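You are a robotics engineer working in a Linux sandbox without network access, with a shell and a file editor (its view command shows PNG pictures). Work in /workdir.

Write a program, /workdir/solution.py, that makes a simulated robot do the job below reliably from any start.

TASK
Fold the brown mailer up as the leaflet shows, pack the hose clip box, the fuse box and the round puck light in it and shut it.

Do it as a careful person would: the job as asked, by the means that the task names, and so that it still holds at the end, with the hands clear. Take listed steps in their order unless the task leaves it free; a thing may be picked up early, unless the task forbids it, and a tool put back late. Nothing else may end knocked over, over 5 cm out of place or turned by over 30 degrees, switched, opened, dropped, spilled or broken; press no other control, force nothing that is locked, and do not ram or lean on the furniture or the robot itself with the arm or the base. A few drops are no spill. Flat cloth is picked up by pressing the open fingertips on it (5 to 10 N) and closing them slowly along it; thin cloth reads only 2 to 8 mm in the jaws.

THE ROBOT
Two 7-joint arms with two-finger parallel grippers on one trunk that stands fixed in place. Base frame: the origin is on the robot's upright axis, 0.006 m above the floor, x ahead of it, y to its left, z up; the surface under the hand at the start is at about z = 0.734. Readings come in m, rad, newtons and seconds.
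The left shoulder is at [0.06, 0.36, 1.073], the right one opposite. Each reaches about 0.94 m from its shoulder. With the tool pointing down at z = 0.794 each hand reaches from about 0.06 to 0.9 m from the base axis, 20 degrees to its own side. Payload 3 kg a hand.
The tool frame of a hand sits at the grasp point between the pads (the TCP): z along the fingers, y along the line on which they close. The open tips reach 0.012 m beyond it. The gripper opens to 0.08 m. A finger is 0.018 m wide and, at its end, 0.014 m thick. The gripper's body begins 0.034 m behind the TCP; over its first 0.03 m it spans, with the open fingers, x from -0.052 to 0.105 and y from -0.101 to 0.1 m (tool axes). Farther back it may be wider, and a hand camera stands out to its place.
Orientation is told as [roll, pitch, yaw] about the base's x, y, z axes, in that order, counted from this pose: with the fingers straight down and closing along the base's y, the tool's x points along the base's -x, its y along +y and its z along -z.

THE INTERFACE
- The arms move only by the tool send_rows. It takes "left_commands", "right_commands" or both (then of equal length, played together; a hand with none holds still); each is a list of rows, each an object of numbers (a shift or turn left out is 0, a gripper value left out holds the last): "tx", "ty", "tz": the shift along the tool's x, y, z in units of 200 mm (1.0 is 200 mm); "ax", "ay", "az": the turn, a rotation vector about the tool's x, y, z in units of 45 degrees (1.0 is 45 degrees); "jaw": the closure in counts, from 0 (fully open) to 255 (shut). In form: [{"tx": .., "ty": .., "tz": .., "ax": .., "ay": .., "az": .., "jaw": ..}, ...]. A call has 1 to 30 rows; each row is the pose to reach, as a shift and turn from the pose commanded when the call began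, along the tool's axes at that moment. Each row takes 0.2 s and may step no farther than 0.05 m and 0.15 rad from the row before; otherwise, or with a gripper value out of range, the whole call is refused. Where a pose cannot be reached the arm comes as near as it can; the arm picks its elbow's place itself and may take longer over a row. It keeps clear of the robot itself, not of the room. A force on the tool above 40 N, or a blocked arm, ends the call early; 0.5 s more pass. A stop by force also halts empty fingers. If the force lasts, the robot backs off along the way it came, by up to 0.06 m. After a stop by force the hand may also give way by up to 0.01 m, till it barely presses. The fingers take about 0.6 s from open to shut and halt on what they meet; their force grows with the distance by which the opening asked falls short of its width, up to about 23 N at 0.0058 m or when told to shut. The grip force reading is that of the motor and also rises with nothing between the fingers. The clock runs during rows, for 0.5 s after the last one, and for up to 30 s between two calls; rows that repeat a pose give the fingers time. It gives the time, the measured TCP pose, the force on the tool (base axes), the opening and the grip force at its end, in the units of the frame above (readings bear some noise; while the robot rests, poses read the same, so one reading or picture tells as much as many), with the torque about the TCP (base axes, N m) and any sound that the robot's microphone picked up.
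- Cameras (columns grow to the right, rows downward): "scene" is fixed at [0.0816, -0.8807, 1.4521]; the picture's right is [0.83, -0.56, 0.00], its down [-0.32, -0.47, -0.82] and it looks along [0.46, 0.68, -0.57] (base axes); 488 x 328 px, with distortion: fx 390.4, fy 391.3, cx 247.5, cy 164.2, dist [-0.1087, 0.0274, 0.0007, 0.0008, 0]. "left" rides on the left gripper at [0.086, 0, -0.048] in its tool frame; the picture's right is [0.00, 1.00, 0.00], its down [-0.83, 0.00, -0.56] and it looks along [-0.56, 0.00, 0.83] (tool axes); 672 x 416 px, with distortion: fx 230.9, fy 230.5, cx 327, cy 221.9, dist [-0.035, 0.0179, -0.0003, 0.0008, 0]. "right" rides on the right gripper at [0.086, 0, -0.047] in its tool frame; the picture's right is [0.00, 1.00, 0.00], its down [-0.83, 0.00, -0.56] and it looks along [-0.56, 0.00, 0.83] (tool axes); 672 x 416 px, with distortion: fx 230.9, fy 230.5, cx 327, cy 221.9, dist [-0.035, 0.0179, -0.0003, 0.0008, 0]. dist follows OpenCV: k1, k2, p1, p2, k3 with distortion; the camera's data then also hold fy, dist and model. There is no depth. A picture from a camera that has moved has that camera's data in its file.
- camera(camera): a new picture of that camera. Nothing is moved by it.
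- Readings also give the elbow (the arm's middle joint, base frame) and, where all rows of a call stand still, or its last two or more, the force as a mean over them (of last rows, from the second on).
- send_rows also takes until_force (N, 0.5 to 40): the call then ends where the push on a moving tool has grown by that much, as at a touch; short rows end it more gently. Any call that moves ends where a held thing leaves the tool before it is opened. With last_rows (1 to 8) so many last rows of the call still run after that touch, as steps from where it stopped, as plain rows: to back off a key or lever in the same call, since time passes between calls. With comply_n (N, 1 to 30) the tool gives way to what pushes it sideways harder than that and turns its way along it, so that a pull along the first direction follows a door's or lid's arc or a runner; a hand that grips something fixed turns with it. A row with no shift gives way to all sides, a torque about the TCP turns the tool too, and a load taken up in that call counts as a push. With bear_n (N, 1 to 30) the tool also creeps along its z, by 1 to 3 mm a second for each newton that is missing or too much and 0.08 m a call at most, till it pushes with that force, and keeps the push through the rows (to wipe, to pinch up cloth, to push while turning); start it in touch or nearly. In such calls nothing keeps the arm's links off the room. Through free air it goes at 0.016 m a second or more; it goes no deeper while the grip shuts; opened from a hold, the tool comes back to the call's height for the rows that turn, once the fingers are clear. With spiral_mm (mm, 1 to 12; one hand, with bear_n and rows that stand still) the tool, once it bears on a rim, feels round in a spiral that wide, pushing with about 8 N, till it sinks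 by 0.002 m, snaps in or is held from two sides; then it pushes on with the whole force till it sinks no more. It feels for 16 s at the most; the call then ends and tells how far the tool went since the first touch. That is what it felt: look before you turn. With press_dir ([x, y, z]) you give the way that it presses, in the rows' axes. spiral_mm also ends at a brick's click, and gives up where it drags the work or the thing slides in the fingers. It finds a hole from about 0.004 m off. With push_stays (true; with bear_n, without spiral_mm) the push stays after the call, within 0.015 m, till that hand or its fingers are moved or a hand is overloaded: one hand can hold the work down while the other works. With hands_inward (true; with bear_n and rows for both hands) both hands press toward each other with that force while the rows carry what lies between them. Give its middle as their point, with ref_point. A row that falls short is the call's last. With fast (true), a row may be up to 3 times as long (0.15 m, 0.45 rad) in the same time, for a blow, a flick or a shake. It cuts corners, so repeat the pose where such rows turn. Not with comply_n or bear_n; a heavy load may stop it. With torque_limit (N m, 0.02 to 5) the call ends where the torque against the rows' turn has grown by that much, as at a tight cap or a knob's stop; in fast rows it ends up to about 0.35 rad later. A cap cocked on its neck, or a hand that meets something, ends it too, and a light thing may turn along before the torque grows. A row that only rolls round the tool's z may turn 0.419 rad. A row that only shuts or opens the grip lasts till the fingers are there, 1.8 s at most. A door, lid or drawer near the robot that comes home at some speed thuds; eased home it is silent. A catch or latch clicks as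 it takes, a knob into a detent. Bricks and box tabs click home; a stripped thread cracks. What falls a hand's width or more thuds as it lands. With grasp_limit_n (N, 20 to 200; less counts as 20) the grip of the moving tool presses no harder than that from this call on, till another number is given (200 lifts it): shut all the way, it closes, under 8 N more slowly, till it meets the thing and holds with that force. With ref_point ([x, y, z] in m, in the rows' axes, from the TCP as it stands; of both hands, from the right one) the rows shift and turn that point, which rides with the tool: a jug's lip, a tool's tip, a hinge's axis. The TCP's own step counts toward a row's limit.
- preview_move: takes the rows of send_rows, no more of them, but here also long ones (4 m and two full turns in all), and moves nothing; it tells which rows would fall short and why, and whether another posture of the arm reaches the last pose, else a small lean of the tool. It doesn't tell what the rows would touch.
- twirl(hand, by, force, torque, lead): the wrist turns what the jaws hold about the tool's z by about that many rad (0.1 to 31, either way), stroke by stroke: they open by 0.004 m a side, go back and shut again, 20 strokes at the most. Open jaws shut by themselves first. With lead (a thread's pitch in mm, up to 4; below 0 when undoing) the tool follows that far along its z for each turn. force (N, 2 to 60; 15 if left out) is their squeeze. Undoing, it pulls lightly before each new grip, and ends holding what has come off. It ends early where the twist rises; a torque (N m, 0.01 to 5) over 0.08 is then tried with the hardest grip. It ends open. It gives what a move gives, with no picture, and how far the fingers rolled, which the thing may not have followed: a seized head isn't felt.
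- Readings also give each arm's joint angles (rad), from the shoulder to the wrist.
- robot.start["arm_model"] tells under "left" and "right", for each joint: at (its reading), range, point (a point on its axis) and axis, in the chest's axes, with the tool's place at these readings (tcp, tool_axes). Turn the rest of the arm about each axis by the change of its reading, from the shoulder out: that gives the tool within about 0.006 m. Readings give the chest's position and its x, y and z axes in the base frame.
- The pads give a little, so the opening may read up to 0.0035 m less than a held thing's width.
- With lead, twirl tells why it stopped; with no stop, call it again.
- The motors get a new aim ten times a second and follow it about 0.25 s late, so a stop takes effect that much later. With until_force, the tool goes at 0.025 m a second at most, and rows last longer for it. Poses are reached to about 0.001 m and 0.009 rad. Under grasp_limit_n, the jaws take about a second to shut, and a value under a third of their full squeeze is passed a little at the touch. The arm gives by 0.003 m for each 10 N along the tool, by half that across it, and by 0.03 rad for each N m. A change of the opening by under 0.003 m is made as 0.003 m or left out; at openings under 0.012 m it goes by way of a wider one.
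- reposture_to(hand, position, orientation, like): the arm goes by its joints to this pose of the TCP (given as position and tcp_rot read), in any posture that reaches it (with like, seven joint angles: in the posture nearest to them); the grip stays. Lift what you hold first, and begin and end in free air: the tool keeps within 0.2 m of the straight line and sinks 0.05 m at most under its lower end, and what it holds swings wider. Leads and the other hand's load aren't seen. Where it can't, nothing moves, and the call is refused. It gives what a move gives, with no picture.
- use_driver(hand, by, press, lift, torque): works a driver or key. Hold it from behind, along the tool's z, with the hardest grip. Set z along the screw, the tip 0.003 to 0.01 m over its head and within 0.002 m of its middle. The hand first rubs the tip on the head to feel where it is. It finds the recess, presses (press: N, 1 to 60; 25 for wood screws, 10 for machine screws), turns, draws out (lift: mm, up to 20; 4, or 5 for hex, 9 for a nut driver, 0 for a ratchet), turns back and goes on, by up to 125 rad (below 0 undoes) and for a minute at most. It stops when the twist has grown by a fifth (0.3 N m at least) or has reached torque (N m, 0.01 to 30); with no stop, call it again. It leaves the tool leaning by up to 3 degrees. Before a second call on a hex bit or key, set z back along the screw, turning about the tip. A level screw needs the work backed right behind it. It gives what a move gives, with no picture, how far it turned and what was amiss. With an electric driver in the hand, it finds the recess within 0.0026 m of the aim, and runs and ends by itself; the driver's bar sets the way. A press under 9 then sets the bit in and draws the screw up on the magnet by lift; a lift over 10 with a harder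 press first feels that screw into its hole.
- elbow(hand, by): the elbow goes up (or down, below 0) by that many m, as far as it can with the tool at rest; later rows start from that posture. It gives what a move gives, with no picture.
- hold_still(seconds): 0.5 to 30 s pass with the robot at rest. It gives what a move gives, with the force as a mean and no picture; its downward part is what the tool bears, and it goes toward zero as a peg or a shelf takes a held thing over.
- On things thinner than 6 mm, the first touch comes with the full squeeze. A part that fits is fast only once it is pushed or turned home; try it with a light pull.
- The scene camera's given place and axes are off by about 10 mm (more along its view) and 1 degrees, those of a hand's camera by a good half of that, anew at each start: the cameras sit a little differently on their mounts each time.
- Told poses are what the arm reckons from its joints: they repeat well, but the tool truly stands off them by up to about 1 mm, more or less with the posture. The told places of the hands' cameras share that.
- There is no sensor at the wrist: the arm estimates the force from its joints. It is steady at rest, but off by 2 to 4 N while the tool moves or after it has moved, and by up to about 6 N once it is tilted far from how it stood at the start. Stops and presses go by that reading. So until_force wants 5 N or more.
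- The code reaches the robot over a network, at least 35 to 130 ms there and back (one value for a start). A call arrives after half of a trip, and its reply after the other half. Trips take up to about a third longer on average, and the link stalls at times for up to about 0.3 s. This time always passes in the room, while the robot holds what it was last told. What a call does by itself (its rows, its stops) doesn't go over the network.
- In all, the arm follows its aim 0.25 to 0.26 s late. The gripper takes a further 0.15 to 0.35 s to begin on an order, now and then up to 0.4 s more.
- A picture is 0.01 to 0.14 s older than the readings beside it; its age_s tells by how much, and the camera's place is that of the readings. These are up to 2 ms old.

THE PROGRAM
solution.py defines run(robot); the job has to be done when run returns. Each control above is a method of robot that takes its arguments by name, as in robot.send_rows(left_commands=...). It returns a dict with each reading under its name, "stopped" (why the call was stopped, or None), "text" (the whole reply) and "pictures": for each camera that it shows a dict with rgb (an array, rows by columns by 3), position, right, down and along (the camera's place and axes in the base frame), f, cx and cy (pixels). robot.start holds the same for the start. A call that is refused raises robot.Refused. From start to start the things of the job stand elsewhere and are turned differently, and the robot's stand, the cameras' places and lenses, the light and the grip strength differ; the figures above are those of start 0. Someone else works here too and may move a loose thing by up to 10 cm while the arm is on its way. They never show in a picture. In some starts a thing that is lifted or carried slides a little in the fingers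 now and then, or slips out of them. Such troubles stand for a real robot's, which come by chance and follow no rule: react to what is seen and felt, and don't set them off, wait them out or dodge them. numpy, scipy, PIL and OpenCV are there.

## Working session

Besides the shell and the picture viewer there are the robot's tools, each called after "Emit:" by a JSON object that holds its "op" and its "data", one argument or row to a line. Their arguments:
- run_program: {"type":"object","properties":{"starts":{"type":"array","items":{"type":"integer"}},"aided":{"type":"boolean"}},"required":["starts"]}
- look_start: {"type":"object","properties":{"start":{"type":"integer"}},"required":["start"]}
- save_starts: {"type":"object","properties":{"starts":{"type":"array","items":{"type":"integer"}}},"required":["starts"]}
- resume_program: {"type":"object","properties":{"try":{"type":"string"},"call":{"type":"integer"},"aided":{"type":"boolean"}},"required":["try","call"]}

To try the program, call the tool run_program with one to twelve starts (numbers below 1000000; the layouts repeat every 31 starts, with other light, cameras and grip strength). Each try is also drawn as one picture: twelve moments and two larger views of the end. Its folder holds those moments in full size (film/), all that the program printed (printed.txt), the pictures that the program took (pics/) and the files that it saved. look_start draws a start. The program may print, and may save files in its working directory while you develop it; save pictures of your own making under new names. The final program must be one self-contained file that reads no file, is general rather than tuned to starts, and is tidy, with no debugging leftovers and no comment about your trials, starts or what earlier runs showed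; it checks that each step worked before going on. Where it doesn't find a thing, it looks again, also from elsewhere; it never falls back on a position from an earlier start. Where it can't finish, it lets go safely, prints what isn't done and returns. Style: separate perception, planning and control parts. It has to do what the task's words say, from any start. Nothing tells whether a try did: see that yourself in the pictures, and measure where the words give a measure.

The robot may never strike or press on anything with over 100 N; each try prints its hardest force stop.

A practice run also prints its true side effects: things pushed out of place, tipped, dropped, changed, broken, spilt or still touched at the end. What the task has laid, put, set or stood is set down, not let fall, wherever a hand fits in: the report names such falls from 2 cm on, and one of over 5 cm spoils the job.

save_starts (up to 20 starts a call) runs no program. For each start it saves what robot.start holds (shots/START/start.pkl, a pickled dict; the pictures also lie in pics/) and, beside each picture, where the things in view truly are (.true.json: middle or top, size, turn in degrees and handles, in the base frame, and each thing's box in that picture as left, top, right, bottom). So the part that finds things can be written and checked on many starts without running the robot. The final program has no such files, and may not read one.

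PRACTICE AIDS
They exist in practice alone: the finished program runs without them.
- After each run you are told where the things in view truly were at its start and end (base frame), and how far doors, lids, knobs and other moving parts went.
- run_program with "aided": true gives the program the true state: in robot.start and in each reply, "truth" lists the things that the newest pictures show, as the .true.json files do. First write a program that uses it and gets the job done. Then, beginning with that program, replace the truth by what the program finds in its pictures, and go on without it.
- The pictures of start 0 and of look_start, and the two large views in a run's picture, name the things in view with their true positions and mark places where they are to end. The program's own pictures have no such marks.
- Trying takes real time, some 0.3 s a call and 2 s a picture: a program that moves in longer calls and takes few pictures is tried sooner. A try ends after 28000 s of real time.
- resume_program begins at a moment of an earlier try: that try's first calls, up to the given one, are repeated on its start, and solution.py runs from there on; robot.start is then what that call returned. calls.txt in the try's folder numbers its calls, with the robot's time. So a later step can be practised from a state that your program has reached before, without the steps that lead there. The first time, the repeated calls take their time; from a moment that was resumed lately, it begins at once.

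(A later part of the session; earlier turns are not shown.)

```bash
cd /workdir && cat src/e_job.py
```

```text
# ======================================================================================================
# The job: each step is looked at, done, and looked at again
# ======================================================================================================

TRIES = 4
# creases: the angles that the step aims at; done: whether what was last seen and heard is good enough.
Step = namedtuple("Step", "name site act creases done")


class Job:
    def __init__(self, robot):
        self.link, self.scene = Link(robot), Scene()
        self.views = []  # the latest look from above

    def steps(self):
        steps = [
            Step("raise the front wall", FRONT_SITE, self.raise_front_wall, {"front wall": 85},
                 lambda: self.bent("front wall", 72)),
            Step("ease the tuck's crease", BACK_SITE, self.ease_tuck, {"tuck": 20}, lambda: self.bent("tuck", 13)),
            Step("raise the back wall", BACK_SITE, self.raise_back_wall, {"back wall": 86, "lid": 0, "tuck": 21},
                 lambda: self.bent("back wall", 62)),
        ]
        for side, back in ((LEFT, 66), (RIGHT, 88)):
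            ears = {f"{side} back ear": 88, f"{side} front ear": 88}
            walls = {f"{side} outer wall": 90, f"{side} wall top": 89, f"{side} inner wall": 91}
            steps += [
                Step(f"fold in the {side} ears", SIDE_SITE[side], partial(self.fold_ears, side), {**ears, "back wall": back},
                     lambda ears=ears: all(self.bent(ear, 50) for ear in ears)),
                Step("set the back wall upright", SIDE_SITE[side], partial(self.nudge_back_wall, side), {"back wall": 86},
                     lambda: self.bent("back wall", 80)),
                Step(f"roll in the {side} wall", SIDE_SITE[side], partial(self.roll_side, side, walls), walls,
                     lambda side=side: side in self.scene.latched and self.bent(f"{side} outer wall", 82)),
            ]
        steps += [Step(f"pack the {thing.name}", BOX_SITE, partial(self.pack, thing), {}, partial(self.is_packed, thing))
                  for thing in THINGS]
        steps += [Step(f"fold the {side} wing", BOX_SITE, partial(self.fold_wing, side), {f"{side} wing": 92, "tuck": 14},
                       partial(self.bent, f"{side} wing", 84)) for side in HANDS]
        return steps + [
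            Step("fold the tuck", SHUT_SITE, self.fold_tuck, {"tuck": 52}, lambda: self.bent("tuck", 40)),
            Step("shut the lid", SHUT_SITE, self.shut_lid, {"lid": 90, "tuck": 90}, lambda: self.bent("lid", 86)),
        ]

    def bent(self, crease, least):
        return self.scene.mailer[crease] >= least

    def perform(self, step):
        for _ in range(TRIES):
            if step.done():
                return
            try:
                self.bring_to(step.site)
                step.act()
            except Setback as setback:
                print(f"While trying to {step.name}: {setback}")
            self.look(step.creases)
        if not step.done():
            raise Setback(f"could not {step.name}")

    # ---- Hands ----

    def hands(self, worker=LEFT):
        """The working hand and its helper, in the mailer's frame."""
        frame = Frame.of(self.scene.mailer)
        return [Hand(self.link, side, frame, mirrored=worker == RIGHT) for side in (worker, OTHER[worker])]

    def table_hand(self, side):
        """A hand in the base frame, with heights counted from the table."""
        return Hand(self.link, side, Frame(z=self.scene.mailer["z"] if self.scene.mailer else TABLE_HEIGHT))

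    def move_pair(self, x, y, apart_by, yaw, lean):
        """Both hands at cruising height, on either side of a point and turned alike."""
        x, y = np.clip(x, 440, 560), np.clip(y, -100, 100)
        self.link.play({side: self.table_hand(side).cruise_path(Pose((x, y + s * apart_by / 2), attitude(s * yaw, lean), OPEN))
                        for side, s in SIGN.items()}, rest=2)
        for side in HANDS:
            self.link.settle(side)

    def standby_pose(self, side):
        s = SIGN[side]
        extra = np.clip(s * self.scene.mailer["y"], 0, 200) if self.scene.mailer else 0
        return Pose((520, s * (310 + extra), CRUISE), attitude(-50 * s, -10), OPEN)

    def stand_by(self):
        """Both hands from over the mailer to their own sides, with the elbows up."""
        self.link.play({side: [self.table_hand(side).to_base(self.standby_pose(side))] for side in HANDS})
        for side in HANDS:
            self.link.right_elbow(side)

    def withdraw(self):
        """Let go and take the hands up and aside, the higher one first."""
        for hand in sorted(map(self.table_hand, HANDS), key=lambda hand: -hand.pose.place[2]):
            for _ in range(TRIES):
                try:
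                    if hand.pose.place[2] < CRUISE - 30:
                        if 1.5 < hand.pose.gap < 20:
                            hand.set_gap(45)
                        hand.rise(12, 6)
                        hand.travel(Pose((*hand.aim.place[:2], CRUISE)), step=30)
                        hand.approach(self.standby_pose(hand.side))
                    break
                except Setback as setback:
                    print(f"While withdrawing: {setback}")

    # ---- Looking ----

    def view(self, side):
        return self.link.view(side, self.scene.mounts[side])

    def view_pair(self, *pose):
        self.move_pair(*pose)
        return [self.view(side) for side in HANDS]

    def survey(self):
        """Find the blank, feel the table's height, and work out how the cameras sit and where there is room."""
        self.link.play({side: [Pose(vec(*self.link.aim[side].place[:2], TABLE_HEIGHT + CRUISE))] for side in HANDS})
        for x in (500, 560, 450, 500):
            views = self.view_pair(x, 0, 560, 0, 15) + self.view_pair(x, 0, 560, 0, -20)
            if not self.scene.find_blank(views):
                continue
            hub = spread_over([place_of(self.scene.mailer)], [HUB])[0, 0]
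            self.stand_by()
            hand = self.table_hand(LEFT if hub[1] > 0 else RIGHT)
            hand.approach(Pose((*hub, 35), attitude(-45 * SIGN[hand.side]), 0))
            self.scene.mailer["z"] += hand.feel_level((0, 0, TIP), 40) - CARD
            self.withdraw()
            for pose in ((*hub, 440, -160, 0), (*hub, 400, -90, 0), (*hub, 300, 0, -25)):
                views += self.view_pair(*pose)
            if self.scene.calibrate(views, self.scene.mailer, 0.1):
                self.scene.table, self.views = Table(views, self.scene.mailer), views[-2:]
                return
        raise Setback("could not find the flat mailer")

    def look(self, hoped=None):
        """Take the hands off and find the mailer from above."""
        self.withdraw()
        x, y, _ = place_of(self.scene.mailer)
        # An ear that still sticks out shows against the table only from above its own side.
        side_views = self.view_pair(x + 20, y, 380, -90, 0) if any("ear" in crease for crease in hoped or ()) else []
        x += -50 if self.bent("back wall", 45) else 50
        for pose in ((x, y, 300, 0, -25), (x, y, 440, -70, 0), (500, 0, 560, 0, -20)):
            self.views = self.view_pair(*pose)
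            if self.scene.locate_mailer(self.views + side_views, hoped):
                return
        raise Setback("lost sight of the mailer")

    def confirm(self, side):
        """See with a hand that stands by that the mailer still lies where it was."""
        known = self.scene.mailer
        found = self.scene.locate_mailer([self.view(side)])
        seen, self.scene.mailer = self.scene.mailer, known
        if found and apart(known, seen) > 8:
            raise Setback("the mailer has moved")

    def things_on_table(self):
        seen = {thing: self.scene.locate_thing(thing, self.views) for thing in THINGS}
        return {thing: state for thing, state in seen.items() if state and not self.in_box(state)}

    def in_box(self, state):
        u, v, _ = Frame.of(self.scene.mailer).inward(Frame.of(state).origin)
        return abs(u) < 55 and abs(v) < 90

    def is_packed(self, thing):
        state = self.scene.locate_thing(thing, self.views, CARD)
        return bool(state) and self.in_box(state)

    def search(self, thing):
        state = self.scene.locate_thing(thing, self.views)
        for pose in ((480, 0, 800, 0, -25), (560, 0, 700, 0, 0), (560, 0, 400, -90, 0)):
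            state = state or self.scene.locate_thing(thing, self.view_pair(*pose))
        if not state:
            raise Setback(f"the {thing.name} is not to be seen")
        return state

    # ---- Holding and moving the mailer ----

    def pin(self, helper, pose):
        """Press the flat card on the table."""
        helper.approach(pose._replace(place=vec(*pose.place) + (0, 0, 30)))
        helper.creep(pose)
        helper.feel_level((0, 0, TIP))
        helper.bear_down(20)
        self.confirm(OTHER[helper.side])

    def grip_card(self, helper, above, path):
        helper.approach(*above)
        helper.creep(*path)
        helper.set_gap(0, grasp_limit_n=200)
        if not 1.5 < helper.pose.gap < 6:
            raise Setback("the grip missed the card")
        self.confirm(OTHER[helper.side])

    def grip_front_wall(self, helper, v=78, lean=-20):
        """The hand leans along the wall, because pads set square to the card's edge can snag on it."""
        axes, top = attitude(-90, 0, lean), -65 - 40 * heading(self.scene.mailer["front wall"])[0]
        self.grip_card(helper, [Pose((-90, v - lean, 135), axes, 50), Pose((top, v - 0.7 * lean, 95))], [Pose((-65, v, 54))])

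    def bring_to(self, site):
        """Slide the mailer to where the step can be done, after setting aside what lies in the way."""
        table = self.scene.table
        for _ in range(14):
            mailer = self.scene.mailer
            present = place_of(mailer)
            goal = site.choose(table, present)
            route = present[None] if goal is present else plan_slide(table, mailer, goal)
            zone = zone_of(mailer, route, site)
            clearance = Table.distances(~zone)
            in_the_way = [thing for thing, state in self.things_on_table().items()
                          if Table.read(clearance, rim(thing.solids(state)[0], 10)).min() < 12]
            self.stand_by()
            try:
                if in_the_way:
                    self.set_aside(in_the_way[0], zone, SITES[SITES.index(site):])
                elif goal is present:
                    return
                elif self.bent("front wall", 60):
                    self.slide_by_wall(route)
                else:
                    self.slide_flat(route)
            except Setback as setback:
                print(f"While making room: {setback}")
            self.look()
        raise Setback("the mailer did not get to its place")

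    def slide_flat(self, route):
        """Steer the blank by its edges, with the fingertips just clear of the table."""
        hands, paths = list(map(self.table_hand, HANDS)), notch_paths(route)
        for hand in hands:
            start = paths[hand.side][0]
            hand.approach(start._replace(place=start.place + (0, 0, 30)))
            hand.creep(Pose(start.place + (0, 0, 4)))
            hand.find_table((0, 0, TIP))
            hand.follow([start], 1)
        if self.link.play({hand.side: list(map(hand.to_base, paths[hand.side])) for hand in hands}, 10, until_force=9):
            raise Setback("the blank caught on something")

    def slide_by_wall(self, route):
        turning = abs(route[-1, 2] - route[0, 2]) > 30 or route[0, 2] > 45
        side = LEFT if turning or route[:, 1].mean() > 0 else RIGHT
        hand = self.hands(side)[0]
        self.grip_front_wall(hand, 45, -14)
        grip = hand.aim._replace(gap=None)
        path = [Hand(self.link, side, Frame(*place, self.scene.mailer["z"]), side == RIGHT).to_base(grip) for place in route]
        if self.link.play({side: path}, 10):
            raise Setback("the mailer slipped from the fingers")
        hand.frame = Frame(*route[-1], self.scene.mailer["z"])
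        hand.set_gap(45)
        hand.travel(Pose(hand.aim.place + (0, 0, 50)), Pose(hand.aim.place + (-30, 0, 80)), step=20)

    # ---- Folding the box ----

    def raise_front_wall(self):
        worker, helper = self.hands(LEFT if self.scene.mailer["y"] < 25 else RIGHT)
        self.pin(helper, FrontWall.HOLD)
        worker.approach(Pose((-150, 170, 260), attitude(-45), OPEN), FrontWall.at(0, 77, rise=110), FrontWall.at(0, 77, rise=30))
        worker.creep(FrontWall.at(0, 77, rise=5))
        worker.find_table(FrontWall.SPOT)
        if not self.bent("front wall", 15):
            worker.follow([FrontWall.at(0, 61.5)], 1.2)
            worker.follow(FrontWall.lift() + [FrontWall.at(40, 80)], 4)
        worker.follow([FrontWall.at(8, 80, 92), FrontWall.at(15, 67, 92, -15)], 30)
        worker.follow(FrontWall.overfold(), 10)
        self.link.wait(6)
        worker.follow(FrontWall.leave(), 15)

    def ease_tuck(self):
        worker, helper = self.hands()
        self.pin(helper, BackWall.HOLD_LID)
        worker.travel(Pose((250, 240, 150), attitude(-90), 0), BackWall.at((328, 80), 150), BackWall.tuck_edge(0, 71, 30))
        worker.creep(BackWall.tuck_edge(0, 71, 5))
        worker.find_table(BackWall.SPOT)
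        worker.follow([BackWall.tuck_edge(0, 57)], 1.5)
        worker.follow([BackWall.tuck_edge(a, 57) for a in range(3, 52, 3)] + [BackWall.tuck_edge(40, 80)], 4)
        worker.travel(Pose((300, 200, 150)), Pose((200, 260, 200)))

    def raise_back_wall(self):
        worker, helper = self.hands()
        self.pin(helper, BackWall.HOLD_SIDE)
        worker.travel(Pose((250, 240, 280), attitude(-90), 0), BackWall.at((326, 100), 100), BackWall.at((326, 30)))
        worker.creep(BackWall.at((324, 1.5)))
        worker.follow(BackWall.take_up(), 3)
        worker.follow(BackWall.raise_up(), 12)
        worker.follow([BackWall.over(135, 235, gap) for gap in range(10, 81, 10)], 3)
        worker.follow(BackWall.slide_down(), 8)
        worker.follow([BackWall.over(a, 54) for a in (140, 144, 149)], 3)
        self.link.wait(6)
        worker.follow([Pose((120, 20, 70)), Pose((200, 20, 150))], 15)

    def nudge_back_wall(self, side):
        worker, helper = self.hands(side)
        self.grip_front_wall(self.hands(helper.side)[0])
        helper.bear_down(15)
        behind = BackWall.nudge(self.scene.mailer["back wall"] - 10)
        worker.approach(behind)
        worker.follow([BackWall.nudge(80, 0.6), BackWall.nudge(93, 1), BackWall.nudge(70)], 12)
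        worker.travel(Pose((190, 40, 300)))

    def fold_ears(self, side):
        worker, helper = self.hands(side)
        self.grip_front_wall(self.hands(helper.side)[0])
        helper.bear_down(15)
        if not self.bent(f"{side} back ear", 50):
            # Until one side is latched, the push on the ear tips the back wall outward.
            back = self.scene.mailer["back wall"]
            tipped = [88] * 3 if self.scene.latched else [back - 2, min(back, 76), min(back, 66)]
            start = back_ear(-19, tipped[0])
            worker.approach(start._replace(place=start.place + (-40, 90, 90)), Pose(start.place + (0, 50, 0)))
            worker.creep(start)
            worker.follow([back_ear(a, np.interp(a, [0, 90, 150], tipped)) for a in range(-10, 151, 10)], 12)
            self.link.wait(5)
            worker.follow([back_ear(a, tipped[-1]) for a in (130, 110, 90, 80)], 15)
            worker.rise(40)
            worker.travel(Pose((-20, 130, 110), attitude(), 0))
        else:
            worker.approach(Pose((-60, 170, 110), attitude(), 0))
        if not self.bent(f"{side} front ear", 50):
            start = front_ear(-25)
            worker.travel(Pose(start.place + (0, 0, 40)))
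            worker.creep(start)
            worker.follow([front_ear(a) for a in (*range(-20, 91, 10), *range(92, 153, 10))], 12)
            self.link.wait(5)
            worker.follow([front_ear(a) for a in (140, 120, 100, 92, 90, 75)], 15)

    def roll_side(self, side, walls):
        worker, helper = self.hands(side)
        self.grip_front_wall(self.hands(helper.side)[0])
        helper.bear_down(15)
        worker.approach(SideWall.at((259, 30)))
        worker.creep(SideWall.at((259, 5)))
        worker.find_table(SideWall.SPOT)
        if not self.bent(f"{side} inner wall", 12):
            worker.follow([SideWall.edge(0, 67)], 1.5)
            worker.follow([SideWall.edge(a, 67 + a / 25) for a in range(3, 49, 3)], 4)
            worker.follow([SideWall.at(point) for point in ((240, 42), (254, 25), (254, 1))], 12)
        worker.follow([SideWall.edge(a, 69, -8) for a in range(8, 71, 6)], 8)
        worker.follow([SideWall.face(0, 8, a, along) for a, along in ((70, 60), (78, 54), (86, 47))], 6)
        worker.follow([SideWall.face(a, 9, 84, 47) for a in (*range(5, 46, 8), *range(50, 91, 8))], 12)
        worker.follow([SideWall.face(90, 10, a, along) for a, along in ((95, 49), (105, 52), (115, 55), (124, 57))], 8)
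        worker.follow([SideWall.astride(gap, z=43) for gap in (44, 38, 32, 26, 20, 14)], 40, rest=3)
        if self.latch(worker):
            self.scene.latched.add(side)
            self.scene.mailer.update(walls)
        worker.set_gap(44)
        worker.rise(70)
        worker.travel(Pose((-30, 220, 170)))

    def latch(self, worker):
        """Square the wall's top under the palm, squeeze the tabs over their slots and press till they click."""
        before = self.link.clicks
        for _ in range(3):
            worker.follow([SideWall.astride(38, 99)], 40, rest=3)
            worker.bear(27, 20)
            worker.rise(13)
            if self.link.clicks >= before + 2:
                return True
            worker.follow([SideWall.astride(gap) for gap in (26, 18, 12, 0)], 40, rest=3)
            worker.set_gap(9.6, 5)
            worker.bear(22, 12)
            worker.set_gap(34)
            worker.bear(26, 12)
            worker.rise(16)
            if self.link.clicks >= before + 2:
                return True
        return False

    # ---- Packing ----

    def pick(self, thing, state):
        """Take a thing off the table; gives the hand, a little above where the thing lay."""
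        hand = self.table_hand(LEFT if state["y"] > self.scene.mailer["y"] else RIGHT)
        neighbours = [place_of(seen)[:2] for other, seen in self.things_on_table().items() if other != thing]
        yaw = grip_yaw(headroom(self.scene.table, self.scene.mailer), thing, state, neighbours, hand.side)
        hover = Pose((state["x"], state["y"], 120), attitude(yaw), OPEN)
        hand.approach(hover)
        state = self.scene.locate_thing(thing, [self.view(hand.side)])
        if not state or np.linalg.norm(place_of(state)[:2] - hover.place[:2]) > 15:
            raise Setback(f"the {thing.name} is no longer where it was")
        axes = attitude(yaw if thing.round else yaw + wrap(state["yaw"] - yaw, 180))
        hand.travel(Pose((state["x"], state["y"], 45), axes, thing.width + 24))
        hand.creep(Pose((state["x"], state["y"], TIP + GRIP_HEIGHT)), force=7)
        hand.set_gap(0, 1, grasp_limit_n=20)
        if not self.holds(hand, thing):
            hand.set_gap(OPEN)
            raise Setback(f"the grip missed the {thing.name}")
        return hand

    @staticmethod
    def holds(hand, thing):
        return -8 < hand.pose.gap - thing.width < 3

    def carry(self, hand, thing, path, step=20, **options):
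        ended = hand.follow(path, step, **options)
        if ended == "lost" or not self.holds(hand, thing):
            raise Setback(f"the {thing.name} slipped from the fingers")
        return ended

    def set_aside(self, thing, zone, sites):
        """Move a thing out of the zone, and clear of where the later steps will be done."""
        table, mailer, things = self.scene.table, self.scene.mailer, self.things_on_table()
        for site in sites:
            zone = zone | zone_of(mailer, site.choose(table)[None], site)
        hand = self.pick(thing, things.pop(thing))
        start = hand.aim.place
        spot = parking_place(table, zone, start[:2], [place_of(state)[:2] for state in things.values()], hand.side)
        via = detour(headroom(table, mailer), start[:2], spot)
        self.carry(hand, thing, [Pose((*point, start[2] + 23)) for point in (start[:2], via, spot)])
        self.carry(hand, thing, [Pose((*spot, start[2] + 0.5))], 4, until_force=7)
        hand.set_gap(thing.width + 24)

    def pack(self, thing):
        state = self.search(thing)
        self.stand_by()
        picker = self.pick(thing, state)
        origin, frame = picker.aim._replace(gap=None), Frame.of(self.scene.mailer)
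        hand, slot = Hand(self.link, picker.side, frame), slot_pose(thing)
        gate = Pose((-40, 250 * SIGN[hand.side], 105), attitude())
        via = detour(headroom(self.scene.table, self.scene.mailer), origin.place[:2], hand.to_base(gate).place[:2])
        way = [Pose((*origin.place[:2], 50), origin.axes), Pose((*via, 70))]
        try:
            self.carry(picker, thing, way)
            self.carry(hand, thing, [gate], rest=1)
            self.confirm(OTHER[hand.side])
            seat = seat_in_hand(thing, self.view(hand.side), self.link.pose(hand.side))
            if seat and (abs(seat["shift"] - 2) > 9 or seat["drop"] > 7 or abs(seat["tilt"]) > 12):
                raise Setback(f"the {thing.name} has slid in the fingers")
        except Setback:
            if self.holds(picker, thing):
                self.carry(picker, thing, way[::-1])
                self.carry(picker, thing, [origin], 4, until_force=7)
                picker.set_gap(OPEN)
            raise
        above = vec(slot.place[0] - 8, 0.9 * slot.place[1], 110)
        self.carry(hand, thing, [Pose(above, slot.axes)])
        self.link.settle(hand.side)
        hand.follow([slot], 5, until_force=8)
        hand.follow([Pose(hand.aim.place - (0, 2 * np.sign(SLOTS[thing][1]), 0), gap=thing.width + 7)], 5, rest=3)
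        hand.travel(Pose(above + (-5, 0, 20), attitude()), step=15)
        hand.travel(Pose(above + (-40, 0, 60)))

    # ---- Shutting ----

    def fold_wing(self, side):
        worker, helper = self.hands(side)
        axes = attitude(-90, 0, -28)
        self.grip_card(self.hands(helper.side)[0], [Pose((40, 200, 280), axes, 60), Pose((55, 130, 250))],
                       [Pose((55, 73, 226)), Pose((68, 73, 226), gap=30)])
        helper.bear_down(11)
        start = wing(-19)
        worker.approach(start._replace(place=start.place + (-20, 90, 60)), Pose(start.place + (0, 50, 20)))
        worker.creep(start)
        worker.follow([wing(a) for a in (*range(-10, 91, 10), *np.linspace(100, 162, 7))], 12)
        self.link.wait(5)
        worker.follow([wing(a) for a in (140, 120, 100, 90, 80)], 15)
        worker.travel(Pose(wing(80).place + (-45, 0, 20)), Pose((-40, 250, 240)))

    def fold_tuck(self):
        worker = self.hands()[1]
        now = self.scene.mailer["tuck"]
        worker.approach(Lid.palm(now, 25))
        worker.follow([Lid.palm(now, 3)] + [Lid.palm(a) for a in np.arange(now + 4, 41, 4)], 4)
        worker.follow([Lid.palm(a) for a in range(45, 106, 10)], 10)
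        worker.follow([Lid.palm(a) for a in range(95, 44, -10)] + [Lid.palm(50, 60)], 15)

    def shut_lid(self):
        helper, worker = self.hands()
        helper.approach(Lid.backstop(245, 115))
        worker.approach(Lid.front_tip(0, 50, rise=20))
        swing = [(0, 50), (2, 65), (5, 80), (10, 90), (16, 95), (22, 95), (28, 90), (34, 85),
                 (40, 82, -3, 72), (45, 78, 4, 66), (50, 75, 12, 60)]
        worker.follow([Lid.front_tip(*stage) for stage in swing], 8)
        helper.travel(Lid.backstop(110), Lid.backstop(85), step=20)
        helper.follow([Lid.backstop(65.8)], 3)
        worker.follow([Lid.front_tip(50, tuck, 14, gap) for tuck, gap in ((85, 56), (95, 52), (105, 48), (113, 44))], 4, rest=2)
        worker.follow([Lid.both_tips(lid, tuck) for lid, tuck in ((55, 113), (60, 113), (65, 113), (71, 110))], 5)
        worker.follow([Lid.rear_tip(71, lean, gap) for lean, gap in ((24, 48), (16, 54), (8, 58))], 3, rest=2)
        helper.travel(Lid.backstop(200, 100))
        worker.follow([Lid.rear_tip(80, 3), Lid.rear_tip(88, -3), Lid.rear_tip(91, -3)], 3, until_force=15)
        worker.bear(12)
        self.link.wait(6)
        worker.rise(40)


def run(robot):
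    job = Job(robot)
    steps = job.steps()
    try:
        job.survey()
        while steps:
            job.perform(steps[0])
            steps.pop(0)
        print("The mailer is folded, packed and shut.")
    except Setback as setback:
        print(f"Stopped: {setback}. Not done: {', '.join(step.name for step in steps)}.")
    job.withdraw()
```

```bash
cd /workdir && cat src/b_perception.py
```

```text
# ======================================================================================================
# Perception: outlines of known shapes, fitted to the colours in the hand cameras' pictures
# ======================================================================================================


class View:
    """One picture of a hand camera, freed of distortion and sorted by colour."""

    def __init__(self, hand, picture, mount, fingers):
        self.hand, self.mount = hand, mount
        self.place = 1000 * vec(*picture["position"])
        self.axes = np.array([picture["right"], picture["down"], picture["along"]], float).T
        self.focal, self.middle = vec(picture["f"], picture.get("fy", picture["f"])), vec(picture["cx"], picture["cy"])
        lens = np.vstack([np.c_[np.diag(self.focal), self.middle], (0, 0, 1)])
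        rgb = cv2.undistort(np.float32(picture["rgb"]), lens, vec(*picture.get("dist", (0, 0, 0, 0))))
        red, green, blue = cv2.split(cv2.GaussianBlur(rgb, (0, 0), 0.8) + 8)
        self.green, r, b = green, np.log(red / green), np.log(blue / green)
        clear = (green > 14) & (cv2.dilate(self.render(fingers), np.ones((5, 5))) == 0)
        table = clear & (r < -0.06) & (b > -0.22) & (b < 0.16) & (b < -r * 0.6)
        teal = table & (r < -0.16)
        top = self._table_top(teal)
        card = clear & (r > 0.07) & (r < 0.52) & (b < -0.17)
        self.masks = {"table": table, "teal": teal, "card": card & top, "clear": clear,
                      "any": top & clear & ~table,
                      "red": top & clear & (r > 0.65) & (b > -0.45),
                      "blue": top & clear & (b > 0.27) & (r < -0.3),
                      "white": top & clear & (abs(r) < 0.11) & (abs(b) < 0.17) & (green > 1.2 * cv2.blur(green, (151, 151)))}
        self.rgb = cv2.GaussianBlur(rgb, (0, 0), 0.6)
        self.vote = np.float32(card & top) - table

    @staticmethod
    def _table_top(teal):
        _, labels, stats, _ = cv2.connectedComponentsWithStats(cv2.erode(np.uint8(teal), np.ones((3, 3))))
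        large = stats[:, cv2.CC_STAT_AREA] > 400
        large[0] = False
        top = np.zeros(teal.shape, np.uint8)
        if large.any():
            cv2.fillConvexPoly(top, cv2.convexHull(cv2.findNonZero(np.uint8(large[labels]))), 1)
        return top > 0

    def pose(self, mount=None):
        """The camera's place and axes, corrected for how it sits on its mount (3 shifts, 3 turns)."""
        mount = self.mount if mount is None else mount
        return self.place + self.axes @ mount[:3], self.axes @ cv2.Rodrigues(np.radians(mount[3:]))[0]

    def project(self, points, mount=None):
        """Pixels and depths of points in the base frame."""
        place, axes = self.pose(mount)
        local = (points - place) @ axes
        return self.middle + self.focal * local[..., :2] / np.maximum(local[..., 2:], 5), local[..., 2]

    def on_level(self, pixels, z):
        """Where the pixels' rays meet the level z."""
        place, axes = self.pose()
        rays = np.c_[(pixels - self.middle) / self.focal, np.ones(len(pixels))] @ axes.T
        return place + rays * (z - place[2]) / np.minimum(rays[:, 2:], -1e-3)

    def render(self, solids):
        mask = np.zeros(self.green.shape, np.uint8)
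        pixels = np.int32(8 * self.project(np.vstack(solids))[0])
        for part in np.split(pixels, np.cumsum([len(s) for s in solids])[:-1]):
            cv2.fillConvexPoly(mask, cv2.convexHull(part), 1, shift=3)
        return mask

    def edge_images(self, colour):
        """What lies inside an outline of that colour, what lies outside, and what falls across it."""
        inside = np.float32(self.masks[colour])
        outside = np.float32(self.masks["table"] if colour in ("card", "any") else self.masks["clear"] & ~self.masks[colour])
        if colour in ("white", "any"):
            return inside, outside, cv2.GaussianBlur(inside, (0, 0), 1)
        return inside, outside, self.rgb @ np.float32({"card": (1, 0, -1), "red": (1, -1, 0), "blue": (0, -1, 1)}[colour])


def sample(image, pixels):
    return cv2.remap(image, np.float32(pixels[..., 0]), np.float32(pixels[..., 1]), cv2.INTER_LINEAR)


def outline_samples(view, solids):
    """Points on the solids' common outline: as weights of their corners, and with outward normals."""
    corners = np.vstack(solids)
    pixels, depths = view.project(corners)
    weights, normals, hulls, first = [], [], [], 0
    for solid in solids:
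        ring = first + cv2.convexHull(np.float32(pixels[first:first + len(solid)]), returnPoints=False).ravel()
        first += len(solid)
        runs = pixels[np.roll(ring, -1)] - pixels[ring]
        lengths = np.linalg.norm(runs, axis=1) + 1e-9
        outward = np.c_[runs[:, 1], -runs[:, 0]] / lengths[:, None]
        hulls.append((outward, (outward * pixels[ring]).sum(1)))
        for a, b, length, normal in zip(ring, np.roll(ring, -1), lengths, outward):
            count = min(round(length / 6), 30) if min(depths[a], depths[b]) > 20 else 0
            block = np.zeros((count, len(corners)))
            block[:, a] = (np.arange(count) + 0.5) / max(count, 1)
            block[:, b] = 1 - block[:, a]
            weights.append(block)
            normals.append(np.tile(normal, (count, 1)))
    weights, normals = np.vstack(weights), np.vstack(normals)
    spots = view.project(weights @ corners)[0]
    keep = ((spots > 4) & (spots < vec(*view.vote.shape[::-1]) - 5)).all(1)
    for (outward, offsets), reach in itertools.product(hulls, (0.5, 4)):
        keep &= ((spots + reach * normals) @ outward.T - offsets).max(1) > 0
    return weights[keep], spots[keep], normals[keep]


def find_edges(images, spots, normals, reach):
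    """How far along each normal the nearest edge lies (nan: none), and whether the spot is in plain sight."""
    steps = np.arange(-reach - 3, reach + 3.1, 0.5)
    inside, outside, level = (sample(i, spots[:, None] + steps[:, None] * normals[:, None]) for i in images)
    slope = level[:, 4:-6] - level[:, 6:-4]
    before, peak, after = slope[:, :-2], slope[:, 1:-1], slope[:, 2:]
    edge = (peak >= before) & (peak > after) & (inside[:, :-12] > 0.5) & (outside[:, 12:] > 0.5)
    edge &= peak > 0.15 * (level[:, :-12] - level[:, 12:])
    places = steps[6:-6] + 0.25 * (after - before) / np.maximum(2 * peak - before - after, 1e-6)
    nearest = np.where(edge, abs(places), np.inf).argmin(1)
    found = np.where(edge.any(1), places[np.arange(len(spots)), nearest], np.nan)
    known = (inside + outside)[:, len(steps) // 2 + np.array([-6, 6])] > 0.5
    return found, known.all(1)


Fit = namedtuple("Fit", "state matched share")  # share: of the outline in sight, the part that lies on an edge


def fit_outline(solids, guess, slack, views, colour="card", calibrate=False, prior=None):
    """Fit the values named in slack (each with its expected spread), and if asked the cameras' mounts."""
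    names, prior = list(slack), prior or guess
    images = [view.edge_images(colour) for view in views]
    extra = [0.0] * (12 if calibrate else 0)
    values, expected = vec(*(guess[n] for n in names), *extra), vec(*(prior[n] for n in names), *extra)
    spread = vec(*slack.values(), *([6, 6, 8, 0.7, 0.7, 0.7] * 2)[:len(extra)])

    def unpack(v):
        return {**guess, **dict(zip(names, v))}, dict(zip(HANDS, v[len(names):].reshape(-1, 6)))

    def across(v, edges):
        state, mounts = unpack(v)
        corners = np.vstack(solids(state))
        return np.concatenate([(view.project(w @ corners, mounts.get(view.hand))[0] * n).sum(1) for view, w, n in edges])

    for reach in (16, 12, 8, 5, 3, 3):
        state, mounts = unpack(values)
        edges, targets, in_sight = [], [], 0
        for view, image in zip(views, images):
            view.mount[:] = mounts.get(view.hand, view.mount)
            weights, spots, normals = outline_samples(view, solids(state))
            if len(spots):
                found, known = find_edges(image, spots, normals, reach)
                hit = ~np.isnan(found)
                edges.append((view, weights[hit], normals[hit]))
                targets.append(((spots * normals).sum(1) + found)[hit])
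                in_sight += (known | hit).sum()
        if sum(map(len, targets)) < 6:
            return Fit(guess, 0, 0.0)
        targets = np.concatenate(targets)
        error = targets - across(values, edges)
        slopes = np.array([(across(values + 0.01 * d, edges) - targets + error) / 0.01 for d in np.eye(len(values))]).T
        step = np.zeros(len(values))
        for _ in range(4):
            trust = 1 / (1 + ((error - slopes @ step) / (reach / 4)) ** 2)
            normal = slopes.T * trust @ slopes + np.diag(spread ** -2)
            step = np.linalg.solve(normal, slopes.T * trust @ error + (expected - values) / spread ** 2)
        values = values + step
    matched = int((abs(error - slopes @ step) < 1.5).sum())
    return Fit(unpack(values)[0], matched, matched / in_sight)


def cover(state, views):
    """How many more pixels of card than of table the mailer's model covers."""
    solids = mailer_solids(state)
    return sum(view.vote[view.render(solids) > 0].sum() for view in views)


def climb(guess, slack, views):
    """Move the values named in slack till the cover is best."""
    def score(state):
        return cover(state, views) - 60 * sum(abs(state[name] - guess[name]) / slack[name] for name in slack)

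    state, best = guess, score(guess)
    for scale in (1, 0.5, 0.2, 0.08):
        better = True
        while better:
            better = False
            for name, way in itertools.product(slack, (1, -1)):
                trial = {**state, name: state[name] + way * scale * slack[name]}
                value = score(trial)
                if value > best:
                    state, best, better = trial, value, True
    return best, state


class Table:
    """Maps of the table top: how far a place lies inside its edges, and how far from what stands on it."""

    CELL = 10
    GRID = np.stack(np.meshgrid(np.arange(0, 1300, CELL), np.arange(-1000, 1000, CELL), 0, indexing="ij"), -1)[:, :, 0]

    def __init__(self, views, blank):
        teal = np.zeros(self.GRID.shape[:2], bool)
        for view in views:
            pixels, depths = view.project(self.GRID + (0, 0, blank["z"]))
            near = np.linalg.norm(self.GRID[..., :2] - view.place[:2], axis=-1) < 800
            teal |= (sample(np.float32(view.masks["teal"]), pixels) > 0.9) & (depths > 100) & near
        free = cv2.morphologyEx(np.uint8(teal), cv2.MORPH_OPEN, np.ones((3, 3))) | self.paint(mailer_solids(blank))
        free = cv2.morphologyEx(free, cv2.MORPH_CLOSE, np.ones((3, 3)))
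        _, labels, stats, _ = cv2.connectedComponentsWithStats(free)
        bare = teal & (labels == 1 + stats[1:, cv2.CC_STAT_AREA].argmax())
        top = cv2.fillConvexPoly(np.zeros_like(free), cv2.convexHull(cv2.findNonZero(np.uint8(bare))), 1)
        covered = top & ~free
        bulky = cv2.morphologyEx(covered, cv2.MORPH_OPEN, cv2.getStructuringElement(cv2.MORPH_ELLIPSE, (11, 11)))
        standing = covered & cv2.dilate(bulky, np.ones((11, 11)))
        behind = (np.cumsum(top, axis=0) > 0) & (top == 0)
        beside = ~cv2.dilate(top, np.ones((1, 13))).any(axis=0)
        self.inside = self.distances(top > 0)
        self.room = self.distances(~((standing > 0) | behind | beside))

    @classmethod
    def cells(cls, points):
        return (points[..., :2] - cls.GRID[0, 0, :2])[..., ::-1] / cls.CELL

    @classmethod
    def paint(cls, shapes):
        """The cells under these convex shapes."""
        mask = np.zeros(cls.GRID.shape[:2], np.uint8)
        for shape in shapes:
            cv2.fillConvexPoly(mask, cv2.convexHull(np.int32(8 * cls.cells(shape))), 1, shift=3)
        return mask

    @classmethod
    def distances(cls, region):
        """For each cell, how deep it lies in the region (below 0: outside)."""
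        deep, far = (cv2.distanceTransform(np.uint8(m), cv2.DIST_L2, 5).clip(0, 200) for m in (region, ~region))
        return cls.CELL * np.where(region, deep - 0.5, 0.5 - far)

    @classmethod
    def read(cls, field, points):
        return map_coordinates(field, np.moveaxis(cls.cells(points), -1, 0)[::-1], order=1, mode="nearest")


class Scene:
    """What has been seen: the cameras' mounts, the mailer's state, the table."""

    def __init__(self):
        self.mounts = {hand: np.zeros(6) for hand in HANDS}
        self.mailer = self.table = None
        self.latched = set()  # the sides whose tabs were heard to click

    def find_blank(self, views):
        """Search the middle of the table for the flat blank, at any turn."""
        flat = {**dict.fromkeys(PANELS, 0.0), "z": TABLE_HEIGHT}
        seeds = [{**flat, "x": 550 - 75 * heading(yaw)[0], "y": y - 75 * heading(yaw)[1], "yaw": yaw}
                 for yaw in range(0, 360, 45) for y in (-100, 100)]
        rough = max((climb(seed, {"x": 50, "y": 50, "yaw": 20}, views[-2:]) for seed in seeds), key=lambda c: c[0])[1]
        return self.calibrate(views, rough, 20)

    def calibrate(self, views, blank, height_spread):
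        """Fit the flat blank and both cameras' mounts to all views; true if every view agrees."""
        slack = {"x": 20, "y": 20, "yaw": 5}
        fit = fit_outline(mailer_solids, blank, {**slack, "z": height_spread}, views, calibrate=True)
        singles = [fit_outline(mailer_solids, fit.state, slack, [view]).state for view in views]
        if fit.share < 0.7 or fit.matched < 50 * len(views) or any(apart(fit.state, s) > 5 for s in singles):
            for mount in self.mounts.values():
                mount[:] = 0
            return False
        self.mailer = fit.state
        return True

    def play(self, crease):
        """By how much a crease may have moved unseen: hardly, if its panel lies flat or is latched."""
        panel, raised = crease, False
        while panel != "base":
            panel, raised = PANELS[panel][0], raised or self.mailer[panel] > 5
        side = crease.split()[0]
        held = crease in ("front wall", "back wall") and self.latched or side in self.latched and "wing" not in crease
        return 1.5 if held else 8 if raised else 0.5

    def locate_mailer(self, views, hoped=None):
        """Find the mailer again; hoped names creases that were worked on, with the angles aimed at."""
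        hoped = hoped or {}
        slack = {"x": 20, "y": 20, "yaw": 5, **{name: self.play(name) for name in PANELS}, **dict.fromkeys(hoped, 20)}
        steps = {"x": 40, "y": 40, "yaw": 12, **dict.fromkeys(hoped, 25)}
        shapes = [{**self.mailer, **hoped}, self.mailer][:2 if hoped else 1]
        for turns in ([0], [-60, -30, 30, 60]):
            seeds = [{**shape, "yaw": shape["yaw"] + extra} for shape in shapes for extra in turns]
            (_, rough), seed = max(((climb(seed, steps, views), seed) for seed in seeds), key=lambda c: c[0][0])
            prior = {**seed, **{name: rough[name] for name in ("x", "y", "yaw")}}
            fit = fit_outline(mailer_solids, rough, slack, views, prior=prior)
            if fit.share > 0.6 and fit.matched > 30:
                self.mailer = self.weigh_creases(fit.state, hoped, views)
                return True
        return False

    def weigh_creases(self, state, hoped, views):
        """Where card hides card, the outline leaves an angle open: the hoped one stands unless the views deny it."""
        for crease, aim in hoped.items():
            for angle, margin in ((self.mailer[crease], 100), (aim, -100)):
                trial = {**state, crease: angle}
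                if abs(angle - state[crease]) > 15 and cover(trial, views) > cover(state, views) + margin:
                    state = trial
        return state

    def locate_thing(self, thing, views, level=0):
        """The state of a thing that lies this far above the table, or None."""
        z, fits = self.mailer["z"] + level, []
        for view in views:
            mask = cv2.morphologyEx(np.uint8(view.masks[thing.colour]), cv2.MORPH_OPEN, np.ones((3, 3)))
            for blob in cv2.findContours(mask, cv2.RETR_EXTERNAL, cv2.CHAIN_APPROX_SIMPLE)[0]:
                ground = view.on_level(cv2.convexHull(blob)[:, 0], z + 0.7 * thing.height)
                (x, y), sides, yaw = cv2.minAreaRect(np.float32(ground[:, :2]))
                place = vec(x, y)[None]
                if (min(sides) < 0.6 * thing.width or not 0.6 * thing.length < max(sides) < 1.7 * thing.length
                        or Table.read(self.table.inside, place) < -10 or Table.read(self.table.room, place) < 5):
                    continue
                for extra in [0] if thing.round else [0, 45, 90, 135]:
                    guess = {"x": x, "y": y, "z": z, "yaw": yaw + extra}
                    fits.append(fit_outline(thing.solids, guess, {"x": 10, "y": 10, "yaw": 15}, views, thing.colour))
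        best = max(fits, key=lambda fit: fit.matched * fit.share, default=None)
        return best.state if best and best.share > 0.5 else None


def seat_in_hand(thing, view, pose):
    """How a held thing sits: shifted away from the camera, slid down, and tilted; None if it isn't seen."""
    def solids(seat):
        corners = (thing.body() - (0, 0, GRIP_HEIGHT)) @ turn(1, seat["tilt"]).T + (seat["shift"], 0, -TIP - seat["drop"])
        return [corners @ (pose.axes @ FINGERS_DOWN).T + pose.place]
    slack, colour = {"shift": 10, "drop": 2, "tilt": 8}, "any" if thing.round else thing.colour
    fits = [fit_outline(solids, {"shift": shift, "drop": 0, "tilt": 0}, slack, [view], colour) for shift in (0, -8, 8)]
    best = max(fits, key=lambda fit: fit.matched)
    return best.state if best.share > 0.4 else None


TABLE_HEIGHT = 740  # only where the search for the true height begins


def apart(one, other):
    """How far two places of the mailer differ, at most, over its base."""
    return np.linalg.norm(Frame.of(one).outward(BASE) - Frame.of(other).outward(BASE), axis=1).max()
```

```bash
cd /workdir && cat dev/shim.py mk.py e.sh last.sh sum.sh dev/det.py; cat exp/slide.py | head -30; ls runs | tail -8
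```

```text
# ---------------- development shim ----------------
import pickle, sys, base64, zlib, traceback, builtins
_LOG=open('out.txt','w')
def print(*a): _LOG.write(' '.join(map(str,a))+'\n'); _LOG.flush()
np.set_printoptions(precision=1,suppress=True,linewidth=200)
_SH={'front wall':'F','back wall':'B','lid':'lid','tuck flap':'tuck','tuck':'tuck'}
for _s in HANDS:
    for _a,_b in {'front ear':'fe','back ear':'be','outer wall':'o','wall top':'t','inner wall':'i','lid wing':'w','wing':'w'}.items(): _SH[_s+' '+_a]=_s[0].upper()+_b
class Spy:
    def __init__(s,robot,n):
        s.quiet=0; s.r=robot; s.start=robot.start; s.Refused=robot.Refused; s.n=n; s.truth={}; s.log=[]; s.job=None; s.ang={}; s.note(robot.start); s.pics={}; s.last=robot.start
    def note(s,r): s.truth={t['name']:t for t in r.get('truth',[])}
    def angles(s): return {_SH[n[13:]]:t['now'] for n,t in s.truth.items() if 'now' in t}
    def merr(s):
        m=s.truth.get('brown mailer'); st=s.job.scene.mailer
        if not(m and st): return ''
        p=Frame.of(st).inward(1000*vec(*m['centre'])); return f'|M {p[0]:.0f} {p[1]:.0f} {p[2]-1.5:.0f} y{wrap(m["yaw"]+90-st["yaw"]):.0f}'+(f' t{m["tilt"]}' if m['tilt'] else '')+'|'
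    def sync(s):
        m=s.truth['brown mailer']; s.job.scene.mailer.update(x=1000*m['centre'][0],y=1000*m['centre'][1],yaw=wrap(m['yaw']+90))
    def camera(s,camera):
        r=s.r.camera(camera=camera); s.n+=1; s.note(r); p=r['pictures'][camera]
        if p: s.pics[s.n]=(camera,{k:v for k,v in p.items() if k!='rgb'},tuple(s.job.link.pose(camera)) if camera!='scene' else None,s.truth)
        return r
    def __getattr__(s,name):
        def call(**kw):
            r=getattr(s.r,name)(**kw); s.n+=1; s.note(r); s.log.append({'n':s.n,**{k:v for k,v in r.items() if k!='pictures'}})
            f=sys._getframe(1); sub=''
            while f.f_back and not isinstance(f.f_locals.get('self'),Job): sub=f.f_code.co_name; f=f.f_back
            ex=[l.replace("the force on the tool changed by as much as was asked; the commanded pose now lies on the row's line, as far along as the tool got",'TOUCH').replace('; the commanded pose is now the measured one','').replace('the force on the tool passed its limit at','LIMIT').replace(' (the readings are from after the stop)','').replace('out of reach, approached as far as the arm can','SHORT') for l in r['text'].split('\n') if l and not l.startswith(('t:','left_','right_','chest','left joints','right joints','stops so far'))]
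            if getattr(s,'quiet',0) and not ex: return r
            if f.f_code.co_name in('move_pair','stand_by','withdraw') and not ex: return r
            st=s.job.scene.mailer; F=Frame.of(st) if st else Frame(); o=f'[{s.n}] {f.f_code.co_name}+{f.f_lineno-f.f_code.co_firstlineno}.{sub}'
            for h in HANDS:
                if h+'_commands' in kw or name=='hold_still':
                    o+=' %s(%.0f %.0f %.1f) F(%.0f %.0f %.0f) g%.1f'%(h[0].upper(),*F.inward(1000*vec(*r[h+'_position'])),*(vec(*r.get(h+'_mean force',r[h+'_wrist_force']))@F.axes),r[h+'_finger_gap']*1000)
            a=s.angles(); ch={k:v for k,v in a.items() if abs(v-s.ang.get(k,0))>1.4}; s.ang.update(ch)
            print(o,s.merr(),*[f'{k}={v:.0f}' for k,v in sorted(ch.items())],*ex); return r
        return call
def run(robot):
    spy=Spy(robot,RESUME[0] if RESUME else 0); job=spy.job=Job(spy); steps=job.steps(); marks={}; fits=[]; first=0
    loc=Scene.locate_mailer; fo=fit_outline; lastfit=[None]
    def fit2(*a,**k): lastfit[0]=fo(*a,**k); return lastfit[0]
    globals()['fit_outline']=fit2
    def locate(self,views,hoped=None,**k):
        before=dict(self.mailer); ok=loc(self,views,hoped,**k); m=self.mailer; a={**spy.ang,**spy.angles()}; fits.append((spy.n,len(views),before,hoped,set(self.latched),a))
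        f=lastfit[0]
        print(f'  [{spy.n}] SEE{len(views)}','' if ok else 'FAILED',place_of(m),spy.merr(),f'{f.matched}/{f.share:.2f}' if f else '',*[f'{_SH[k]}={m[k]:.0f}'+(f'({a[_SH[k]]:.0f})' if _SH[k] in a else '') for k in PANELS if len(views)>1 and (k in (hoped or {}) or abs(m[k]-a.get(_SH[k],m[k]))>5)]); return ok
    Scene.locate_mailer=locate
    sih=seat_in_hand
    def seat2(thing,view,pose):
        r=sih(thing,view,pose); t=spy.truth.get(thing.name); print(f'  [{spy.n}] SEAT',r and vec(*r.values()),t and (1000*vec(*t['centre'])-pose.place)@pose.axes@FINGERS_DOWN+(0,0,22-thing.height/2),t and t['tilt']); return r
    globals()['seat_in_hand']=seat2
    lt=Scene.locate_thing; said=set()
    def lt2(self,thing,views,level=0):
        r=lt(self,thing,views,level); t=spy.truth.get(thing.name)
        e=r and t and np.linalg.norm(place_of(r)[:2]-1000*vec(*t['centre'])[:2])
        if (t and not r or e and e>4 or level) and (spy.n,thing,level) not in said:
            said.add((spy.n,thing,level)); F=Frame.of(self.mailer); print(f'  [{spy.n}] THING',thing.colour,level,r and F.inward(Frame.of(r).origin),'true',t and F.inward(1000*vec(*t['centre'])),t and t['tilt'])
        return r
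    Scene.locate_thing=lt2
    def mark(): marks[spy.n]=dict(step=cur[0],mailer=dict(job.scene.mailer),mounts=job.scene.mounts,latched=set(job.scene.latched),inside=np.int16(job.scene.table.inside),room=np.int16(np.clip(job.scene.table.room,-200,300)))
    cur=[0]
    try:
        if RESUME:
            S=pickle.loads(zlib.decompress(base64.b64decode(RESUME[1]))); first=S['step']; sc=job.scene; sc.mailer,sc.mounts,sc.latched=S['mailer'],S['mounts'],S['latched']
            sc.table=Table.__new__(Table); sc.table.inside,sc.table.room=np.float32(S['inside']),np.float32(S['room']); job.look()
        else:
            job.survey(); print('SURVEY',place_of(job.scene.mailer),round(job.scene.mailer['z'],1),spy.merr(),*job.scene.mounts.values(),'sites',*[s.choose(job.scene.table) for s in SITES])
        if experiment: experiment(job,spy); return
        for i,step in list(enumerate(steps))[first:LAST+1]:
            cur[0]=i; mark(); print(f'== {i} {step.name} @{spy.n}'); job.perform(step)
        print('FINISHED')
    except Setback as e: print('STOPPED',e)
    except Exception: print(traceback.format_exc())
    finally: pickle.dump(dict(log=spy.log,marks=marks,pics=spy.pics,fits=fits),open('log.pkl','wb'))
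#!/usr/bin/env python3
"""mk.py final | mk.py [last=N] [tries=N] [from=RUNDIRPREFIX:STEP]"""
import sys,glob,pickle,zlib,base64
src=''.join(open(f).read() for f in sorted(glob.glob('/workdir/src/*.py')))
if sys.argv[1:]!=['final']:
    o=dict(a.split('=') for a in sys.argv[1:]); R=None
    if 'from' in o:
        d,k=o['from'].split(':'); M=pickle.load(open(glob.glob(f'/workdir/runs/{d}')[0]+'/log.pkl','rb'))['marks']
        n=min(n for n in M if M[n]['step']>=int(k)); R=(n,base64.b64encode(zlib.compress(pickle.dumps(M[n]))).decode()); print('resume at call',n)
    src+=open('/workdir/dev/shim.py').read()+f"\nRESUME={R!r}\nLAST={o.get('last',99)}\nTRIES={o.get('tries',4)}\n"
    src+=open(o['exp']).read() if 'exp' in o else 'experiment=None\n'
open('/workdir/solution.py','w').write(src)
#!/bin/bash
cd /workdir; (cat dev/ed.py; cat) | python3 -
#!/bin/bash
# print out.txt of the newest run
d=$(ls -d /workdir/runs/* | sort -V | tail -1); echo $d; tail -n ${1:-100} $d/out.txt | cut -c1-${2:-260}; tail -n 8 $d/printed.txt
#!/bin/bash
# sum.sh N : digest of the newest N runs
for d in $(ls -d /workdir/runs/* | sort -V | tail -${1:-12}); do echo "## $(basename $d): $(grep -E '^SURVEY' $d/out.txt | cut -c8-50)"; grep -E "^While|^STOPPED|^FINISHED|Error|FAILED|SHORT|LIMIT|blocked" $d/out.txt | sed -e "s/ (the readings.*//; s/the force on the tool passed its limit at/LIMIT/" | grep -v "^While.*LIMIT" | cut -c1-${2:-170} | head -${3:-8}; tail -1 $d/out.txt | grep -E "^STOPPED|^FINISHED" | cut -c1-8 >/dev/null; done
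exec(open('/workdir/dev/rp.py').read())
# det.py run first last : details from log.pkl in the true mailer frame at first
r=Run(sys.argv[1]); a,b=int(sys.argv[2]),int(sys.argv[3]); F=None; old={}; oldp={}
for e in r.L['log']:
    T={t['name']:t for t in e.get('truth',[])}; m=T.get('brown mailer')
    if not a<=e['n']<=b or not m: continue
    F=F or Frame(1000*m['centre'][0],1000*m['centre'][1],m['yaw']+90,r.scene(a).mailer['z']); o=f"[{e['n']}]"
    for h in HANDS:
        p=F.inward(1000*vec(*e[h+'_position']))
        if np.linalg.norm(p-oldp.get(h,0))>1: o+=' %s(%.0f %.0f %.0f) F(%.0f %.0f %.0f) g%.0f'%(h[0].upper(),*p,*(vec(*e[h+'_wrist_force'])@F.axes),e[h+'_finger_gap']*1000); oldp[h]=p
    A={''.join(w[0] for w in n[13:].split()):t['now'] for n,t in T.items() if 'now' in t}; ch={k:v for k,v in A.items() if abs(v-old.get(k,0))>1.4}; old.update(ch)
    print(o,'M',np.round(F.inward(1000*vec(*m['centre']))).astype(int),round(wrap(m['yaw']+90-F.yaw)),*[f'{k}={v:.0f}' for k,v in ch.items()],(e['stopped'] or '')[:18],e.get('heard',''))
def experiment(job,spy):
    job.stand_by(); spy.quiet=1; first=True; L=job.link
    for name,gap,lean,force,step in [('a',20,6,12,12),('b',20,3,12,12),('c',0,6,12,12),('d',20,-6,12,12),('e',20,15,12,12),('f',20,6,16,12),('g',20,6,12,22),('h',20,6,12,6)]:
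        out=[]
        for k in range(4):
            spy.sync(); p=place_of(job.scene.mailer); route=np.linspace(p,vec(450,10,-10) if k%2==0 else vec(425,0,28),10)
            across = -(route[0, 2] + route[-1, 2]) / 2
            spots = {side: Pose((*(HUB + 130 * heading(across + 90 * s)), TIP + CARD), attitude(across - 90 * s)@turn(1,lean), gap) for side, s in SIGN.items()}
            def paths(places, rise=0):
                frames = [Frame(*place, job.scene.mailer["z"] + rise) for place in places]
                return {side: [Hand(L, side, frame).to_base(spot) for frame in frames] for side, spot in spots.items()}
            try:
                if first: L.play(paths(route[:1],300)); first=False
                L.play(paths(route[:1],25),rest=2)
                for h in HANDS: L.settle(h)
                L.play(paths(route[:1],2+abs(lean)*0.15),5)
                if force:
                    L.play({side: [Pose()] for side in HANDS}, rest=8, bear_n=force)
                    for h in HANDS: L.settle(h)
                    L.play(paths(route,abs(lean)*0.15),step,bear_n=force)
                else:
                    L.play(paths(route[:1],-1.5+abs(lean)*0.15),1); L.play(paths(route,-1.5+abs(lean)*0.15),step)
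                F=L.reply['left_wrist_force'],L.reply['right_wrist_force']
                spy.sync(); out.append(f'{place_of(job.scene.mailer)-route[-1]} F{F[0][2]:.0f},{F[1][2]:.0f}')
            except Setback as e: out.append('STOP')
            L.play({h:[Pose(L.aim[h].place+(0,0,25))] for h in HANDS},15)
        print(name,' ; '.join(out))
054_start8
055_start6
056_start6
057_start6
058_start0
058_start3
058_start4
058_start6
```

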